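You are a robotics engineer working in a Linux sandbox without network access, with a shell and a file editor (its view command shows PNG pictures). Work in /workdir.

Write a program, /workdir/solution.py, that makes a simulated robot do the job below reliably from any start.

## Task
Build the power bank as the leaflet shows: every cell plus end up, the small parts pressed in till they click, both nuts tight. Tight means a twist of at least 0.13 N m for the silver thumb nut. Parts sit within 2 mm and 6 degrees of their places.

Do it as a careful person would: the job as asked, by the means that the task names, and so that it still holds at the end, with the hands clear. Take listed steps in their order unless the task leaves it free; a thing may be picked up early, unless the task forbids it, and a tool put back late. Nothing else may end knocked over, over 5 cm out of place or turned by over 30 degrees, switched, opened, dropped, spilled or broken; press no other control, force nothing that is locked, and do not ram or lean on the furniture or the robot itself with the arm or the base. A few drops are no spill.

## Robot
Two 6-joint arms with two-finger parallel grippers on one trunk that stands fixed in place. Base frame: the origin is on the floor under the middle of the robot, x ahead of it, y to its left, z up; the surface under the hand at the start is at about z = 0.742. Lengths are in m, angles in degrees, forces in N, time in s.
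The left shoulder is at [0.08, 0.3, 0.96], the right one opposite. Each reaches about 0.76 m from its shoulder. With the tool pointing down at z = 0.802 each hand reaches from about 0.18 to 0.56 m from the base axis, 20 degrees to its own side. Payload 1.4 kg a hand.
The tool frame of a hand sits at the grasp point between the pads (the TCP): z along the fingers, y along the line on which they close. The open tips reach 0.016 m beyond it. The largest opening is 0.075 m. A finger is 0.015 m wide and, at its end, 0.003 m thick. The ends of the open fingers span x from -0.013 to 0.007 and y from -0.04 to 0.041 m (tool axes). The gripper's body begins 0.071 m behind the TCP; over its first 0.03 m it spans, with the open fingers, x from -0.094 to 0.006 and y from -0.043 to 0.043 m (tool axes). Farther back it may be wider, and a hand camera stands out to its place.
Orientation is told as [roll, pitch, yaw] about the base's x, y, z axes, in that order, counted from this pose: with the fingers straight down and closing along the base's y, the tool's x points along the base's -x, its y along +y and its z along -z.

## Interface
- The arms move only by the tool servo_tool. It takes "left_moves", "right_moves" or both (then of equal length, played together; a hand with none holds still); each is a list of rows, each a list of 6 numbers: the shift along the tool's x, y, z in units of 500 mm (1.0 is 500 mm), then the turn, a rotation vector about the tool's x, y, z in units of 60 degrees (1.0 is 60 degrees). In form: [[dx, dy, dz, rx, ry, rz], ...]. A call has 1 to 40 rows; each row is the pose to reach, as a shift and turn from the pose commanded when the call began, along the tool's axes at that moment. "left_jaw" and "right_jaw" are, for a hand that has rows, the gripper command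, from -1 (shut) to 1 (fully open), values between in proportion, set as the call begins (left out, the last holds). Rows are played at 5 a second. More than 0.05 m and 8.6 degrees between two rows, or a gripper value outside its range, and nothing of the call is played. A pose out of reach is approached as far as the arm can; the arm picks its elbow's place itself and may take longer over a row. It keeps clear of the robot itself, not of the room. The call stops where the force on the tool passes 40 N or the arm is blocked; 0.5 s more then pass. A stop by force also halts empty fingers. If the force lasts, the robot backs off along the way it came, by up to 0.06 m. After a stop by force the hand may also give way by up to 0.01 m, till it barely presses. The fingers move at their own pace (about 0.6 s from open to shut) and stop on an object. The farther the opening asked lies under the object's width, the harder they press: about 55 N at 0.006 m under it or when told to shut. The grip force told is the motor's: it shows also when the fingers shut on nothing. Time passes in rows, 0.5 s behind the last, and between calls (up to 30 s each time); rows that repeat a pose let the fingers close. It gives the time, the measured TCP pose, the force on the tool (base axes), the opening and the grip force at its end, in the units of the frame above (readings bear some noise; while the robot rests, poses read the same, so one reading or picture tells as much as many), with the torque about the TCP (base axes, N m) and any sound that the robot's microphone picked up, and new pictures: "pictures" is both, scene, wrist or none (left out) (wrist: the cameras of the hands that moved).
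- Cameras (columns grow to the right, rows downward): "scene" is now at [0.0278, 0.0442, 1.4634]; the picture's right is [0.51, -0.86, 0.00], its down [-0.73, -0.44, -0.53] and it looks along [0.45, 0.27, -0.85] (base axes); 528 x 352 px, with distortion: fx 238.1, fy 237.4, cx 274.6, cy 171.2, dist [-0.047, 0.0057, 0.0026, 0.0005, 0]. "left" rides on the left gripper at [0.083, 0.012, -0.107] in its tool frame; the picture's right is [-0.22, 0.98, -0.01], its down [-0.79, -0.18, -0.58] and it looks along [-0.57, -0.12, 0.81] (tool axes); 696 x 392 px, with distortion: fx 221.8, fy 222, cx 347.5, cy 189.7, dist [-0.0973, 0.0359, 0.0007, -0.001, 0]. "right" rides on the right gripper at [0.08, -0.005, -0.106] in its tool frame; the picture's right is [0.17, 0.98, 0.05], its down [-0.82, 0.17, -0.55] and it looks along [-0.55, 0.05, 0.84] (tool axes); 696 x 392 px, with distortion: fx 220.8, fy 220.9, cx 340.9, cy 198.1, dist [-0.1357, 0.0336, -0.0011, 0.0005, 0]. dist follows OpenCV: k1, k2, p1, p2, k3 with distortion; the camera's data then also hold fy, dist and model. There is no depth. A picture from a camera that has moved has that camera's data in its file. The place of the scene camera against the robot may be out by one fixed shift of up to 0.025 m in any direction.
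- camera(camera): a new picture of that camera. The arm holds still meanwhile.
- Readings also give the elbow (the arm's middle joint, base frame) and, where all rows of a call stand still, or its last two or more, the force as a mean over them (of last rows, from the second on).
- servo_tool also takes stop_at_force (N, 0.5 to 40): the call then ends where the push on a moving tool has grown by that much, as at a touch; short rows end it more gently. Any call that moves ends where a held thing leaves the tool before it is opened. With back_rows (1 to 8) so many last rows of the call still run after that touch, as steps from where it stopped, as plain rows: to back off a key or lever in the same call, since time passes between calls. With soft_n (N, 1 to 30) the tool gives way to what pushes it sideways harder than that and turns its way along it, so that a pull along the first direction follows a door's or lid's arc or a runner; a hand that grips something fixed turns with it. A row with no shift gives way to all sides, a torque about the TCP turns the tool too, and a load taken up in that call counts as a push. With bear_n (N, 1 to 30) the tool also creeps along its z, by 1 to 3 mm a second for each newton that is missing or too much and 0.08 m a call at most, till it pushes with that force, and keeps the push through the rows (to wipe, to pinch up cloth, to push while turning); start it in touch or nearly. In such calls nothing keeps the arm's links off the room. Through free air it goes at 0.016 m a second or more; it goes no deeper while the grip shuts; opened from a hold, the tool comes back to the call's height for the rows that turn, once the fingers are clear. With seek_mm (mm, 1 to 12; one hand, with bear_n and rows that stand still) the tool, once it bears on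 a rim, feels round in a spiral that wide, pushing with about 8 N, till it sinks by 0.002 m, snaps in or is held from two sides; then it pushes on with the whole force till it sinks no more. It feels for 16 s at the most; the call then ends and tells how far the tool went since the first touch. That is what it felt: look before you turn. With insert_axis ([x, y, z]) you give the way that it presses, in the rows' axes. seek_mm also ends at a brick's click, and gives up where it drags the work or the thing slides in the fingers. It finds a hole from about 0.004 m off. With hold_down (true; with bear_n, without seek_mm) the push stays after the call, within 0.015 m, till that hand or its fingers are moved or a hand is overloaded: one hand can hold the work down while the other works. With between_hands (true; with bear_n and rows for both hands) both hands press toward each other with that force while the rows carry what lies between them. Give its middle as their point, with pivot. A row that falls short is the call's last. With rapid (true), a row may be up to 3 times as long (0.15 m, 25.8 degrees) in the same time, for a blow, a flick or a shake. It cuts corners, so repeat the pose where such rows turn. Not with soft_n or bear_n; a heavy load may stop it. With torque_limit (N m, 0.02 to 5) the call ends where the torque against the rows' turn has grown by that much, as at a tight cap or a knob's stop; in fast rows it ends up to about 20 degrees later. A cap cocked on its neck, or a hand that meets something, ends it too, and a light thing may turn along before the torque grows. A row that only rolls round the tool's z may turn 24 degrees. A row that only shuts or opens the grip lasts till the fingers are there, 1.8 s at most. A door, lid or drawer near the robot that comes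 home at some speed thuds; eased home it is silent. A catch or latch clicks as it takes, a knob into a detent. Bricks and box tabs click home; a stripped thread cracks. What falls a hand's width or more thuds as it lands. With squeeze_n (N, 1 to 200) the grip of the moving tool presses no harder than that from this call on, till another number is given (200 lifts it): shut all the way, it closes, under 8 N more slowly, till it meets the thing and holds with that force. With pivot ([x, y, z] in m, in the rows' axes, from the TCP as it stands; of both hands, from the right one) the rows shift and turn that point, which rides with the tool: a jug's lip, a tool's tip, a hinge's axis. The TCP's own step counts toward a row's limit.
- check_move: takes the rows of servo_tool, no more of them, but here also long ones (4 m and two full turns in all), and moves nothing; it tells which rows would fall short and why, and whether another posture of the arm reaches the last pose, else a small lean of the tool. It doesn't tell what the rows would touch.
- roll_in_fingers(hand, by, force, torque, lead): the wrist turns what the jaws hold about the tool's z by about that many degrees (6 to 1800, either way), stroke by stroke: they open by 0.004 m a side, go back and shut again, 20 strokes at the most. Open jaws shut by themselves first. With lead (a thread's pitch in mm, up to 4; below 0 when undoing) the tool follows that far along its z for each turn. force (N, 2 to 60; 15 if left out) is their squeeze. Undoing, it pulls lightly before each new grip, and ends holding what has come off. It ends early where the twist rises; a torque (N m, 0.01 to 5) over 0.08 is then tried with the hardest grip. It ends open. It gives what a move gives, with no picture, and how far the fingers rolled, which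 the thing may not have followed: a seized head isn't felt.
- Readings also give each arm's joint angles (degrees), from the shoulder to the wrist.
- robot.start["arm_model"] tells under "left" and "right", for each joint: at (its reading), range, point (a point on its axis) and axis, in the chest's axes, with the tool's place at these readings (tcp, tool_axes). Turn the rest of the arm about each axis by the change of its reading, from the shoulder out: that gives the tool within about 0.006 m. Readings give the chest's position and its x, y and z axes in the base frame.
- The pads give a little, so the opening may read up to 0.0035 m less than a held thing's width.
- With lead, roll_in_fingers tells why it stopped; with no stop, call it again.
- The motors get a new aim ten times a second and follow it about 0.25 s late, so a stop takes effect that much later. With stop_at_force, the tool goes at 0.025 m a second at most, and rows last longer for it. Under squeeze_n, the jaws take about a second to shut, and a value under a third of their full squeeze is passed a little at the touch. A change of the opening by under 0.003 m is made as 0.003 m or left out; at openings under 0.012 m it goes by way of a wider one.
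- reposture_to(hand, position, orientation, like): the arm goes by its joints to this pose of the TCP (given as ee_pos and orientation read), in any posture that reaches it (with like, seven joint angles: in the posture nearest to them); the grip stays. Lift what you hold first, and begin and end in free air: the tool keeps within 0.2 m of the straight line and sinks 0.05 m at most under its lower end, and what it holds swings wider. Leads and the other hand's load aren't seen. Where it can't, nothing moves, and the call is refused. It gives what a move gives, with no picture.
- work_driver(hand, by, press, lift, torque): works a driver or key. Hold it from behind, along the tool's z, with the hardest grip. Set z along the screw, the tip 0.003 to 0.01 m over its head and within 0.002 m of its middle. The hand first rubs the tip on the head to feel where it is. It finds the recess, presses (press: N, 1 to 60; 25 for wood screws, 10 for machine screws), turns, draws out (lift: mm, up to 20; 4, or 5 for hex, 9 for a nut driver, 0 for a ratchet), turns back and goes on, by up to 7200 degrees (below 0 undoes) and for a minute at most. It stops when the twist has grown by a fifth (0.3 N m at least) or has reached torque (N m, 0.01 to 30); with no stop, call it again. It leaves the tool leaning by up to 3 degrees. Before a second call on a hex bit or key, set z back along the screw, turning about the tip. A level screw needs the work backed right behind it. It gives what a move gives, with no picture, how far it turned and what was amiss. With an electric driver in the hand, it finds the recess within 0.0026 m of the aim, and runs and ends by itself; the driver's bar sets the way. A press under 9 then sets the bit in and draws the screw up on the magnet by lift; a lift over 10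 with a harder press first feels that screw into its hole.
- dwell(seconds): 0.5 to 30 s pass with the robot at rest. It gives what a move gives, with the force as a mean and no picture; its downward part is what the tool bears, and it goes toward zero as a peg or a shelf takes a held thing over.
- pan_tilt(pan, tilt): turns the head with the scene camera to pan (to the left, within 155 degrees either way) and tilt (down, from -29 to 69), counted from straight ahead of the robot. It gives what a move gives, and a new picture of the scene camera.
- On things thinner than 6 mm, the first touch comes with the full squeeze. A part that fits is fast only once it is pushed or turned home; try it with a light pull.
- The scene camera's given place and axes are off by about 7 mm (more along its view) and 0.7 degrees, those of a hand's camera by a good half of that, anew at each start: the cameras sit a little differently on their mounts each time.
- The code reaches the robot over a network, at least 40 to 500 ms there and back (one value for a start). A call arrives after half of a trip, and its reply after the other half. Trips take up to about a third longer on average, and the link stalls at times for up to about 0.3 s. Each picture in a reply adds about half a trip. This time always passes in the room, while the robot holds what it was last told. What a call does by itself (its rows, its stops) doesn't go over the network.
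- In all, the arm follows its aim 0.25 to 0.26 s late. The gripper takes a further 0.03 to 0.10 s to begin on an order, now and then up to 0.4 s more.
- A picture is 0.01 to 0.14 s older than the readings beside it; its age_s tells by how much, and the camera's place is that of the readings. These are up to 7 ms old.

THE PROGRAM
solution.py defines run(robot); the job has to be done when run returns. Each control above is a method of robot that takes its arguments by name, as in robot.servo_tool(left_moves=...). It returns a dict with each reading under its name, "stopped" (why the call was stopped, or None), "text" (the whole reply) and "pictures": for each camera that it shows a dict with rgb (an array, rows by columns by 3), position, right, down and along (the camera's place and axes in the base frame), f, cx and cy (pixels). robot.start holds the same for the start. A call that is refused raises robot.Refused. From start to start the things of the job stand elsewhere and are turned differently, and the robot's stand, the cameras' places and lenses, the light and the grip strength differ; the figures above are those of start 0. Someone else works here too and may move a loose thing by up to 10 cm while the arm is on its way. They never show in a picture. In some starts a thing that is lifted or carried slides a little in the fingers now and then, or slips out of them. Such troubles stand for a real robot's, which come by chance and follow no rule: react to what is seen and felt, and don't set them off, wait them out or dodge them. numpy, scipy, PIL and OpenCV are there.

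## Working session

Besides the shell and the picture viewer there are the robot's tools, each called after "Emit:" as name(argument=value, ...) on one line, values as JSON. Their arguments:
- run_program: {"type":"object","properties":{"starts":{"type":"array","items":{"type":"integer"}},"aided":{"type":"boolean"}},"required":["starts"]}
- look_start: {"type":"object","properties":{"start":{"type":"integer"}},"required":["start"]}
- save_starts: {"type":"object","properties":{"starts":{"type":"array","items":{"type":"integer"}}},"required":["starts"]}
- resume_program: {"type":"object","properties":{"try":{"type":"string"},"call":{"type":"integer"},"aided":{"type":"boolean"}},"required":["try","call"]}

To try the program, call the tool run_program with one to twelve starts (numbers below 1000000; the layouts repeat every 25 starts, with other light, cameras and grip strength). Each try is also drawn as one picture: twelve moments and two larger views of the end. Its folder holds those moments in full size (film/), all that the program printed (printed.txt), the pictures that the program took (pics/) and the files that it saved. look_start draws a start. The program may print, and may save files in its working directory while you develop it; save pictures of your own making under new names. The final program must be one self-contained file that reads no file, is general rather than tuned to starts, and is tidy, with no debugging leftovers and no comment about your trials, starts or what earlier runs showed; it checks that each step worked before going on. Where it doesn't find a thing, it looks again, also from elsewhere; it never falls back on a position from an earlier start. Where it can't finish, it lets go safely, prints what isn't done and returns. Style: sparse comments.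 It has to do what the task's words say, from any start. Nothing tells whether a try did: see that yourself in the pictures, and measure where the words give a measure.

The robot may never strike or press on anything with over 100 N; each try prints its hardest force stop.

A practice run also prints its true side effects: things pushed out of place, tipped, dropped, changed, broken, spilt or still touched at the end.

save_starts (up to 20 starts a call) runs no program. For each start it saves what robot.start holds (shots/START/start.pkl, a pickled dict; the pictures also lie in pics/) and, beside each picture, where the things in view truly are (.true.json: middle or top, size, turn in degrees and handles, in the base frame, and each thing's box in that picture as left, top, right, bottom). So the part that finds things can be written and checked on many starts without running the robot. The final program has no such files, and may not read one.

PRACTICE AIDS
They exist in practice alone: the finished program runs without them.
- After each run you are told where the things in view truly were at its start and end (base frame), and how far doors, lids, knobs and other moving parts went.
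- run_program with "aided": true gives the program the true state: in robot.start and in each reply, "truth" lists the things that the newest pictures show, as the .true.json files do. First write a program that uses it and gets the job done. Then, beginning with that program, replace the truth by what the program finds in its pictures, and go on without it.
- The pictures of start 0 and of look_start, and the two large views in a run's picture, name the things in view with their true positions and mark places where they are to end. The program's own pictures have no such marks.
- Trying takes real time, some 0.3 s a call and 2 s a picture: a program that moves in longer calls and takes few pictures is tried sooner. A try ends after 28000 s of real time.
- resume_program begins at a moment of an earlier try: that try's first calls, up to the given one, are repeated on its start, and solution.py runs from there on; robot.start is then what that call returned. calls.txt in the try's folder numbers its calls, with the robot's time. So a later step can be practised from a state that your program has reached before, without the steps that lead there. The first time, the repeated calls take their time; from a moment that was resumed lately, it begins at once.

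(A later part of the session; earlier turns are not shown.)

```bash
cd /workdir && wc -l src/*.py dev/*.py && cat src/00_geom.py src/02_calib.py src/05_shape.py
```

```text
   166 src/00_geom.py
    34 src/02_calib.py
   270 src/05_shape.py
   151 src/10_view.py
   214 src/20_map.py
   160 src/25_fit.py
   227 src/30_scene.py
   130 src/40_arm.py
   205 src/50_rig.py
   349 src/60_grasp.py
    53 src/70_job.py
    14 dev/an1.py
    11 dev/an2.py
    29 dev/an3.py
    17 dev/an4.py
    28 dev/an5.py
     7 dev/an6.py
    18 dev/an7.py
    31 dev/data.py
    11 dev/ed.py
   126 dev/env.py
    38 dev/fake.py
    80 dev/lib0.py
    17 dev/rec.py
    38 dev/refit.py
    66 dev/sfm.py
    62 dev/sfm2.py
    27 dev/survey_old.py
    16 dev/t1.py
    15 dev/t2.py
     5 dev/t3.py
    22 dev/t4.py
    10 dev/t5.py
    24 dev/t6.py
    17 dev/t7.py
    41 dev/t8.py
     8 dev/t9.py
  2737 total
"""Builds the power bank with two arms, guided by the hand cameras."""
import collections
import contextlib
import functools
import heapq
import itertools

import cv2
import numpy as np
import scipy.sparse as sparse
from scipy import linalg
from scipy.spatial import cKDTree
from scipy.spatial.transform import Rotation

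cv2.setNumThreads(1)

MM = 0.001
DEG = np.pi / 180
UP = np.array([0.0, 0.0, 1.0])
TABLE_GUESS = 0.742
RANDOM = np.random.default_rng(0)


class Trouble(Exception):
    """A step did not work out."""


# ---------------------------------------------------------------- geometry

def rot(axis, angle):
    angle = np.asarray(angle, float)
    i, j = (axis + 1) % 3, (axis + 2) % 3
    R = np.zeros(angle.shape + (3, 3))
    R[..., axis, axis] = 1
    R[..., i, i] = R[..., j, j] = np.cos(angle)
    R[..., j, i] = np.sin(angle)
    R[..., i, j] = -np.sin(angle)
    return R


def pose(R=np.eye(3), p=(0, 0, 0)):
    R, p = np.asarray(R), np.asarray(p)
    T = np.zeros(np.broadcast_shapes(R.shape[:-2], p.shape[:-1]) + (4, 4))
    T[..., :3, :3], T[..., :3, 3], T[..., 3, 3] = R, p, 1
    return T


def shift(x=0.0, y=0.0, z=0.0):
    return pose(p=(x, y, z))


def spin(axis, angle):
    return pose(rot(axis, angle))


def inv(T):
    R = np.swapaxes(T[..., :3, :3], -1, -2)
    return pose(R, -(R @ T[..., :3, 3:])[..., 0])


def apply(T, points):
    points = np.asarray(points, float)
    if T.ndim == 2:
        return points @ T[:3, :3].T + T[:3, 3]
    return points @ np.swapaxes(T[..., :3, :3], -1, -2) + T[..., None, :3, 3]


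def nudge(d):
    return pose(cv2.Rodrigues(np.asarray(d[3:6], float))[0], d[:3])


def offset(A, B):
    """Shift and rotation vector that lead from pose A to pose B, in A's axes."""
    D = inv(A) @ B
    return np.r_[D[:3, 3], Rotation.from_matrix(D[:3, :3]).as_rotvec()]


def about(point, R):
    return pose(R, point - R @ point)


def skew(v):
    S = np.zeros(v.shape[:-1] + (3, 3))
    S[..., 2, 1], S[..., 0, 2], S[..., 1, 0] = v[..., 0], v[..., 1], v[..., 2]
    return S - np.swapaxes(S, -1, -2)


def norm(v):
    return np.sqrt((np.asarray(v) ** 2).sum(-1))


def unit(v):
    return v / (norm(v)[..., None] + 1e-12)


def wrap(angle, period=2 * np.pi):
    return (angle + period / 2) % period - period / 2


def heading(T):
    return np.arctan2(T[1, 0], T[0, 0])


def tool_axes(yaw, tilt, roll=0.0):
    """Fingers down, leaned by tilt away from the camera towards the direction yaw."""
    return rot(2, yaw) @ rot(0, roll) @ rot(1, np.pi - np.asarray(tilt))


# ---------------------------------------------------------------- arm kinematics

UPPER, FORE, CRANK = 0.264, np.hypot(0.245, 0.06), np.arctan2(0.06, 0.245)
SHOULDER, WRIST = 0.02, 0.074
HAND = np.array([0.044, 0.0, 0.1663])


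def chain(base, q):
    """Tool pose, and a point and the axis of every joint."""
    Z = rot(2, q[0])
    slopes = q[1], q[1] + q[2] - CRANK, q[1] + q[2] + q[3]
    points = [base, base + SHOULDER * Z[:, 0]]
    for length, slope in zip((UPPER, FORE, WRIST), slopes):
        points.append(points[-1] + length * (np.sin(slope) * Z[:, 0] + np.cos(slope) * UP))
    W = Z @ rot(1, slopes[2]) @ rot(0, q[4])
    R = W @ rot(2, q[5])
    axes = [UP, Z[:, 1], Z[:, 1], Z[:, 1], W[:, 0], W[:, 2]]
    return pose(R, points[-1] + R @ HAND), np.array(points + points[-1:]), np.array(axes)


def forward(base, q):
    return chain(base, q)[0]


def jacobian(base, q, point=None):
    T, points, axes = chain(base, q)
    return np.c_[np.cross(axes, (T[:3, 3] if point is None else point) - points), axes].T


def inverse(base, T):
    """Joint angles for tool poses; out of reach, the elbow is straight."""
    R = T[..., :3, :3]
    W = T[..., :3, 3] - R @ HAND - base
    q1 = np.arctan2(W[..., 1], W[..., 0])
    M = rot(2, -q1) @ R
    q5 = -np.arcsin(np.clip(M[..., 1, 2], -1, 1))
    q6 = np.arctan2(M[..., 1, 0], M[..., 1, 1])
    slope = np.arctan2(M[..., 0, 2], M[..., 2, 2]) % (2 * np.pi)
    r = np.hypot(W[..., 0], W[..., 1]) - SHOULDER - WRIST * np.sin(slope)
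    z = W[..., 2] - WRIST * np.cos(slope)
    c = (r * r + z * z - UPPER ** 2 - FORE ** 2) / (2 * UPPER * FORE)
    bend = np.arccos(np.clip(c, -1, 1))
    q2 = np.arctan2(r, z) - np.arctan2(FORE * np.sin(bend), UPPER + FORE * np.cos(bend))
    return np.stack([q1, q2, bend + CRANK, slope - q2 - bend - CRANK, q5, q6], -1)


def joint_room(q):
    low, high = DEG * np.array([[-100, -60, 22, -88, -88, -118], [100, 118, 154, 88, 88, 118]])
    return (np.minimum(q - low, high - q) * [1, 1, 0.5, 1, 1, 1]).min(-1)


def gravity_torque(base, q):
    T, P, axes = chain(base, q)
    centres = np.array([(P[1] + P[2]) / 2, (P[2] + P[3]) / 2, P[4], P[4] + 0.03 * axes[5],
                        apply(T, [-0.035, 0, -0.09])])
    weights = -9.81 * np.array([1.47, 0.98, 0.47, 0.4, 0.7]) * (np.arange(1, 6) >= np.arange(6)[:, None])
    levers = weights @ centres - weights.sum(1)[:, None] * P
    return (np.cross(levers, UP) * axes).sum(1)


class Calibration:
    """Where a hand and its camera truly are for given joint readings."""

    PLAY = DEG * np.array([0.12, 0.05, 0.05, 0.08, 0.1, 0.1])
    FLOOR = np.diag(np.repeat([0.3 * MM, 0.04 * DEG], 3) ** 2)

    def __init__(self, base, mount):
        self.base, self.given_mount = base, mount
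        # Per joint: offset, sag per newton metre, backlash. Then the camera's place on its bracket.
        self.prior = DEG * np.r_[np.zeros(6), 0, 0.05, 0.05, 0.2, 0.3, 0.3, np.zeros(3), 0.1, 0.08, 0.05, np.zeros(6)]
        self.spread = np.r_[DEG * np.r_[np.full(6, 3.0), np.repeat([0.03, 0.2], 3), np.repeat([0.01, 0.1], 3)],
                            np.repeat([3.5 * MM, 0.25 * DEG], 3)]
        self.values, self.cov = self.prior.copy(), np.diag(self.spread ** 2)
        self.last_lesson, self.white, self.stand = np.zeros(6), np.full(3, 150.0), np.eye(4)

    @property
    def mount(self):
        return self.given_mount @ nudge(self.values[18:])

    def causes(self, q):
        load = gravity_torque(self.base, q + self.values[:6])
        return np.c_[np.eye(6), np.diag(load), np.diag(np.tanh(load / [1, 1, 1, 0.05, 0.05, 0.02]))]

    def error(self, q):
        return self.causes(q) @ self.values[:18]

    def camera(self, q):
        """The camera's pose, its derivative by the values, and its scatter."""
        true = q + self.error(q)
        T = forward(self.base, true) @ self.mount
        J = np.kron(np.eye(2), T[:3, :3].T) @ jacobian(self.base, true, T[:3, 3])
        return self.stand @ T, np.c_[J @ self.causes(q), np.eye(6)], (J * self.PLAY ** 2) @ J.T + self.FLOOR


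# ---------------------------------------------------------------- shapes

def corners(low, high):
    return np.array(list(itertools.product(*zip(low, high))))


def compass(count):
    angles = np.arange(count) * 2 * np.pi / count
    return np.c_[np.cos(angles), np.sin(angles), 0 * angles]


FACES = np.r_[compass(16), [UP, -UP]]


class Shape:
    """Edges, coloured spots and solid blocks of a part, given in millimetres about its underside."""

    def __init__(self, name):
        self.name, self.scale = name, MM
        self.edges, self.spots, self.blocks = np.zeros((0, 8)), {}, np.zeros((0, 7))
        self.tags = []  # dev

    def rim(self, z, w, h=None, r=0.0, at=(0, 0), weight=1.0):
        """A level rectangle with rounded corners, or a circle where only w is given."""
        h, r = (w, w / 2) if h is None else (h, r)
        step = np.clip((w + h) / 30, 1.5, 3.5)
        for k in range(4):
            a, b = np.roll([w / 2 - r, h / 2 - r], k)
            side, bend = ((np.arange(n) + 0.5) / max(n, 1) for n in (int(2 * b / step), round(r * np.pi / 2 / step)))
            angle, y = np.r_[0 * side, bend * np.pi / 2], np.r_[(2 * side - 1) * (b - 0.5), 0 * bend + b]
            out = np.c_[np.cos(angle), np.sin(angle), 0 * y] @ rot(2, k * np.pi / 2).T
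            points = np.c_[0 * y + a, y, 0 * y] @ rot(2, k * np.pi / 2).T + r * out + (*at, z)
            self.edges = np.r_[self.edges, np.c_[points, np.cross(UP, out), 0 * y, 0 * y + weight]]
        self.tags += [("rim", z, w, h, *at)] * (len(self.edges) - len(self.tags))  # dev
        return self

    def line(self, a, b, radius=0.0, weight=1.0):
        """A straight edge, or both outlines of a rod."""
        a, b = np.array(a, float), np.array(b, float)
        count = int(np.clip(norm(b - a) / 1.5, 2, 16))
        points = a + (b - a) * ((np.arange(count) + 0.5) / count)[:, None]
        for side in {radius, -radius}:
            self.edges = np.r_[self.edges, np.c_[points, np.tile([*unit(b - a), side, weight], (count, 1))]]
        self.tags += [("line", *a.tolist(), *b.tolist(), radius)] * (len(self.edges) - len(self.tags))  # dev
        return self

    def solid(self, low, high, w, h=None, at=(0, 0)):
        block = [*at, (low + high) / 2, w / 2, (h or w) / 2, (high - low) / 2, 0 if h else w / 2]
        self.blocks = np.r_[self.blocks, [block]]
        return self

    def block(self, low, high, w, h=None, at=(0, 0), weights=(1.0, 0.5, 0.5)):
        """A box or a cylinder; the weights tell how plain its top, sides and bottom are to see."""
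        top, sides, bottom = weights
        self.solid(low, high, w, h, at).rim(high, w, h, at=at, weight=top).rim(low, w, h, at=at, weight=bottom)
        for x, y in at + (corners((-w, -h), (w, h)) / 2 if h else np.zeros((1, 2))):
            self.line((x, y, low), (x, y, high), 0 if h else w / 2, sides)
        return self

    def slab(self, low, high, w, h, at=(0, 0), weight=1.0):
        """A thin box that shows by its outline alone; a weight below zero counts on the far side only."""
        return self.solid(low, high, w, h, at).rim(high, w, h, at=at, weight=-weight).rim(low, w, h, at=at, weight=weight)

    def guides(self, low, high, w, h, length, wall, at=(0, 0)):
        for x, y in corners((-0.5, -0.5), (0.5, 0.5)):
            a, b, back = at[0] + x * (w + 1 + wall), at[1] + y * (h + 1 + wall), length - wall
            self.slab(low, high, length, wall, (a - back * x, b), 0.4).slab(low, high, wall, length, (a, b - back * y), 0.4)
        return self

    def paint(self, colour, xs, ys, zs):
        self.spots[colour] = np.r_[self.spots.get(colour, np.zeros((0, 3))), list(itertools.product(xs, ys, zs))]
        return self

    @property
    def round(self):
        return bool(self.blocks[:, 6].all())

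    def box(self):
        return np.array([(self.blocks[:, :3] - self.blocks[:, 3:6]).min(0), (self.blocks[:, :3] + self.blocks[:, 3:6]).max(0)])

    @property
    def lies(self):
        """The ways in which the shape can rest, the upright one first."""
        w, h, tall = self.box[1] - self.box[0]
        if self.name in ("rack", "top plate"):
            return [np.eye(3)]
        return ([np.eye(3)] + [rot(0, np.pi)] * int(tall < 50) + [rot(0, np.pi / 2)] * int(tall > h / 4 and self.name != "dome")
                + [rot(1, np.pi / 2)] * int(tall > w / 3 and not self.round))

    def bounds(self):
        return self.box * self.scale

    def balls(self):
        points = self.edges[self.edges[:, 6] == 0, :3] * self.scale
        return np.c_[points, 0 * points[:, 0]][::len(points) // 150 + 1]

    def planes(self, T):
        blocks = self.blocks * self.scale
        round_by = blocks[:, 6:] * (1 - abs(FACES).sum(1))
        normals = FACES @ T[:3, :3].T
        depth = apply(T, blocks[:, :3]) @ normals.T + blocks[:, 3:6] @ abs(FACES).T + round_by
        return np.concatenate([np.broadcast_to(normals, depth.shape + (3,)), depth[..., None]], -1)

    def spots_seen(self, T, eye):
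        """The spots of each colour, without those on faces that are turned away."""
        planes, seen = self.planes(T) - [0, 0, 0, 0.3 * MM], {}
        for colour, points in self.spots.items():
            world = apply(T, points * self.scale)
            seen[colour] = points[(self.distance(T, world) < -0.6 * MM) | ~hidden(eye, world, planes)] * self.scale
        return {colour: points for colour, points in seen.items() if len(points)}

    def distance(self, T, points):
        blocks = self.blocks * self.scale
        d = abs(apply(inv(T), points)[..., None, :] - blocks[:, :3]) - blocks[:, 3:6]
        x, y = d[..., 0] + blocks[:, 6], d[..., 1] + blocks[:, 6]
        flat = np.hypot(np.maximum(x, 0), np.maximum(y, 0)) + np.minimum(np.maximum(x, y), 0) - blocks[:, 6]
        outside = np.hypot(np.maximum(flat, 0), np.maximum(d[..., 2], 0))
        return (outside + np.minimum(np.maximum(flat, d[..., 2]), 0)).min(-1)


STUDS = (-49.0, 0.0), (49.0, 0.0)
POCKETS = [(x, y) for y in (10.5, -10.5) for x in (-31.5, -10.5, 10.5, 31.5)]
BUTTON_AT, LAMP_AT, PORT_AT = (-26.0, 0.0), (-2.0, 0.0), (24.0, 0.0)
PARTS = {"pink cell": 4, "green cell": 4, "sleeve": 1, "contact plate": 1, "top plate": 1, "charge board": 1,
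         "lamp chip": 1, "port block": 1, "button": 1, "nut": 2, "dome": 1}
ON_RISERS = "contact plate", "top plate", "charge board", "lamp chip"


def make_shapes():
    shapes = {name: Shape(name) for name in ("holder", "jig", "holder in jig", "rack", *PARTS)}
    for holder in shapes["holder"], shapes["holder in jig"]:
        holder.block(16.2, 22, 111, 48.6, weights=(1, 0, 0)).block(0, 16.2, 115.6, 54, weights=(0.3, 0.3, 0.7))
        holder.line((-20, -27.5, 9.6), (20, -27.5, 9.6)).line((-20, -27.4, 15.8), (20, -27.4, 15.8))
        holder.paint("yellow", (-15, -5, 5, 15), [-27.5], [13]).paint("black", range(-42, 43, 21), (-19, 0, 19), [22])
        for at in POCKETS:
            holder.rim(22, 18.2, 18.2, 6.2, at)
        for at in STUDS:
            holder.block(22, 99, 4, at=at, weights=(0, 1, 0))
    for jig in shapes["jig"], shapes["holder in jig"]:
        jig.block(-6.7, -1, 164.6, 92, weights=(0.7, 0, 0.7))
        jig.paint("wood", (-74, 74), (-38, -12, 12, 38), [-1]).paint("wood", (-25, 0, 25), [-38], [-1])
        for side in (-1, 1):
            jig.solid(0, 7, 23, 10, (54.4 * side, -33)).solid(0, 7, 9, 40, (63.7 * side, -10))
    rack = shapes["rack"].solid(0, 17, 191, 90.5).rim(17, 191, 90.5, 5).rim(0, 191, 90.5, 5)
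    rack.paint("wood", (-90, -50, 0, 50, 90), (-40, 0, 40), [17])
    for at in itertools.product((-75.6, -25.2, 25.2, 75.6), (-25.2, 25.2)):
        rack.rim(17, 19.6, 19.6, 7, at)
    for colour in ("pink", "green"):
        cell = shapes[colour + " cell"].block(0, 64, 18, weights=(0, 1, 1)).rim(65, 7.5).rim(64.8, 15.3)
        cell.paint(colour, [0], [0], range(8, 55, 6)).paint("white", (-4, 4), (-4, 4), [65])
    plate = shapes["contact plate"].slab(0, 4, 106, 44.2).guides(4, 6, 70, 36, 8.4, 1.2).line((42.2, -21, 4), (42.2, 21, 4))
    plate.paint("yellow", (-42, -20, 0, 20, 36), (-18, 0, 18), [3]).paint("red", [48], (-17, -12, -7, 7, 12, 17), [4])
    for side, at in zip((-1, 1), STUDS):
        plate.rim(4, 5, at=at).rim(4, 80.5, 8.5, at=(0, 10.5 * side))
    board = shapes["charge board"].slab(1.3, 2.6, 69.8, 35.8).solid(0, 1.3, 60, 28)
    board.solid(2.6, 5.7, 6, 6, BUTTON_AT).rim(5.7, 6.2, 6.2, at=BUTTON_AT)
    board.paint("black", (-6, 2), (-4, 4), [3]).paint("black", (21, 27), (-10, 0, 10), [3])
    board.paint("blue", (-32, -17), (-10, 10), [2.8]).paint("blue", (-12, -2, 8), (-15.5, 15.5), [2.8])
    for at, size in (LAMP_AT, np.array([18, 18])), (PORT_AT, np.array([16.3, 30.2])):
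        board.rim(3, *size, at=at).guides(2.6, 4.6, *size, 6.4, 2, at)
        board.paint("white", *(at + (size / 2 + 1.4) * [[-1], [1]]).T, [4.6])
    chip = shapes["lamp chip"].block(0, 5, 18, 18, weights=(1, 0.2, 0.4)).rim(5.6, 13.7)
    chip.paint("yellow", (-3, 0, 3), (-3, 0, 3), [5.5]).paint("white", (-5, 5), (-5, 5), [0])
    port = shapes["port block"].block(0, 14.8, 16, 29.8)
    port.paint("white", (-5, 0, 5), (-12.5, 0, 12.5), [15]).paint("white", (-4, 4), (-10, 0, 10), [0])
    port.paint("dim", (-3.5, 0, 3.5), (-7, 7), [15]).paint("white", [0], (-2, 0, 2), [12])
    for y in (-7.1, 7.1):
        port.rim(15.2, 12.6, 5.6, at=(0, y))
    sleeve = shapes["sleeve"].rim(70, 116, 54).rim(70, 112, 49.6, weight=0.5).rim(0, 116, 54)
    for x, y in corners((-57.6, -26.6), (57.6, 26.6)):
        sleeve.line((x, y, 0), (x, y, 70))
    for side in (-1, 1):
        sleeve.solid(0, 70, 114, 2, (0, 26 * side)).solid(0, 70, 2, 52, (57 * side, 0))
    sleeve.paint("teal", (-50, -17, 17, 50), (-26, 26), (10, 35, 60))
    top = shapes["top plate"].block(0, 6, 116.1, 54.1, weights=(1, 0, 1))
    top.rim(6, 7.5, at=BUTTON_AT).rim(6, 20.3, at=LAMP_AT).rim(6, 19.2, 33.4, at=PORT_AT)
    top.paint("black", (-52, -38, -24, 40, 52), (-21, -10, 10, 21), [4])
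    for at in STUDS:
        top.rim(6, 4.8, at=at)
    nut = shapes["nut"].block(3, 12.5, 19.8, weights=(1, 0.3, 0.3)).block(0, 3, 12, weights=(0, 0.2, 0.3))
    nut.rim(13, 4.7, weight=2).rim(0, 4.7, weight=2)
    nut.paint("white", (-4.5, 4.5), (-4.5, 4.5), (3, 12.5)).paint("dim", [0], [0], (0, 13))
    button = shapes["button"].block(6, 14, 12.3, weights=(1, 1, 0.7)).block(0, 6, 7.2, weights=(0, 1, 1))
    button.paint("red", (-3, 0, 3), (-3, 0, 3), [10])
    dome = shapes["dome"].block(6, 13.2, 25.8, weights=(1, 0.3, 0.5)).block(0, 6, 19.4, weights=(0, 0.3, 0.3))
    dome.solid(13.2, 18, 12).paint("white", (-6, 0, 6), (-6, 0, 6), [12])
    return shapes


class Thing:
    def __init__(self, shape, T):
        self.shape, self.T, self.cov, self.rating = shape, T, None, 1.0

    def __repr__(self):
        return self.shape.name

    @property
    def middle(self):
        return apply(self.T, np.add(*self.shape.bounds()) / 2)

    @property
    def radius(self):
        return norm(np.subtract(*self.shape.bounds())) / 2

    def doubt(self, flat, height, tilt, turn):
        """Sets how far the pose may be off, in millimetres and degrees about the vertical."""
        R = np.kron(np.eye(2), self.T[:3, :3])
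        self.cov = R.T @ np.diag(np.r_[MM * np.array([flat, flat, height]), DEG * np.array([tilt, tilt, turn])] ** 2) @ R
        return self


# Sections through a finger along the tool's z: z, back x, front x, thickness.
FINGER = MM * np.array([[14.2, -6.5, 6.5, 3], [0, -20, 6.5, 5], [-21, -40, 6.5, 10], [-31, -50, 6.5, 13],
                        [-44, -70, 6.5, 17], [-52, -92, 6.5, 19], [-72, -92, 6.5, 20]])
PALM = MM * np.array([[[-96, -45, -105], [8, 45, -70]], [[-75, -45, -72], [-10, 45, -60]],
                      [[-80, -36, -200], [-8, 36, -105]]])


def hand_hulls(gap):
    """The palm and the fingers as six-sided solids, each given by its corners."""
    hulls = [corners(*box)[[0, 2, 4, 6, 1, 3, 5, 7]] for box in PALM]
    for side in (-1, 1):
        rings = [corners((back, side * gap / 2, z), (front, side * (gap / 2 + thick), z))[::2]
                 for z, back, front, thick in FINGER]
        hulls += [np.r_[a, b] for a, b in zip(rings, rings[1:])]
    return np.array(hulls)


def cover(hull, spacing, radius):
    """Balls spread over the faces of a six-sided solid."""
    grid = hull.reshape(2, 2, 2, 3)
    for _ in range(3):
        grid = np.linspace(*grid, int(norm(grid[1] - grid[0]).max() / spacing) + 2, axis=2)
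    outer = np.ones(grid.shape[:3], bool)
    outer[1:-1, 1:-1, 1:-1] = False
    return np.c_[grid[outer], np.full(outer.sum(), radius)]


CAMERA_BALLS = cover(corners((-0.021, -0.021, -0.03), (0.021, 0.021, 0)), 15 * MM, 6 * MM)


@functools.lru_cache
def gripper_balls(gap):
    spacings = MM * np.array([20, 20, 25] + 2 * [4, 7, 12, 14, 16, 18])
    balls = [cover(hull, spacing, 0.4 * spacing - 1.6 * MM) for hull, spacing in zip(hand_hulls(gap), spacings)]
    return np.concatenate(balls + [[(0.02, 0, -0.135, 0.03), (0.06, 0, -0.135, 0.03)]])


def moved(T, balls):
    return np.c_[apply(T, balls[:, :3]), balls[:, 3]]


def hull_planes(hulls):
    a, b, c = hulls[:, [[0, 4, 0, 2, 0, 1], [1, 5, 1, 3, 2, 3], [2, 6, 4, 6, 4, 5]]].swapaxes(0, 1)
    normals = unit(np.cross(b - a, c - a))
    normals *= np.sign(((a - hulls.mean(1, keepdims=True)) * normals).sum(-1, keepdims=True))
    return np.tile(np.concatenate([normals, (normals * a).sum(-1, keepdims=True)], -1), (1, 3, 1))


def hidden(eye, points, planes):
    """Which points lie behind one of the convex solids."""
    if not len(planes):
        return np.zeros(len(points), bool)
    inside = planes[..., 3] - np.einsum("nk,spk->nsp", points, planes[..., :3], optimize=True)
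    slope = inside - (planes[..., 3] - planes[..., :3] @ eye)
    cut = inside / np.where(slope == 0, 1e-12, slope)
    return (np.where(slope < 0, cut, 0).max(-1) < np.minimum(np.where(slope < 0, 1, cut).min(-1), 1)).any(-1)
```

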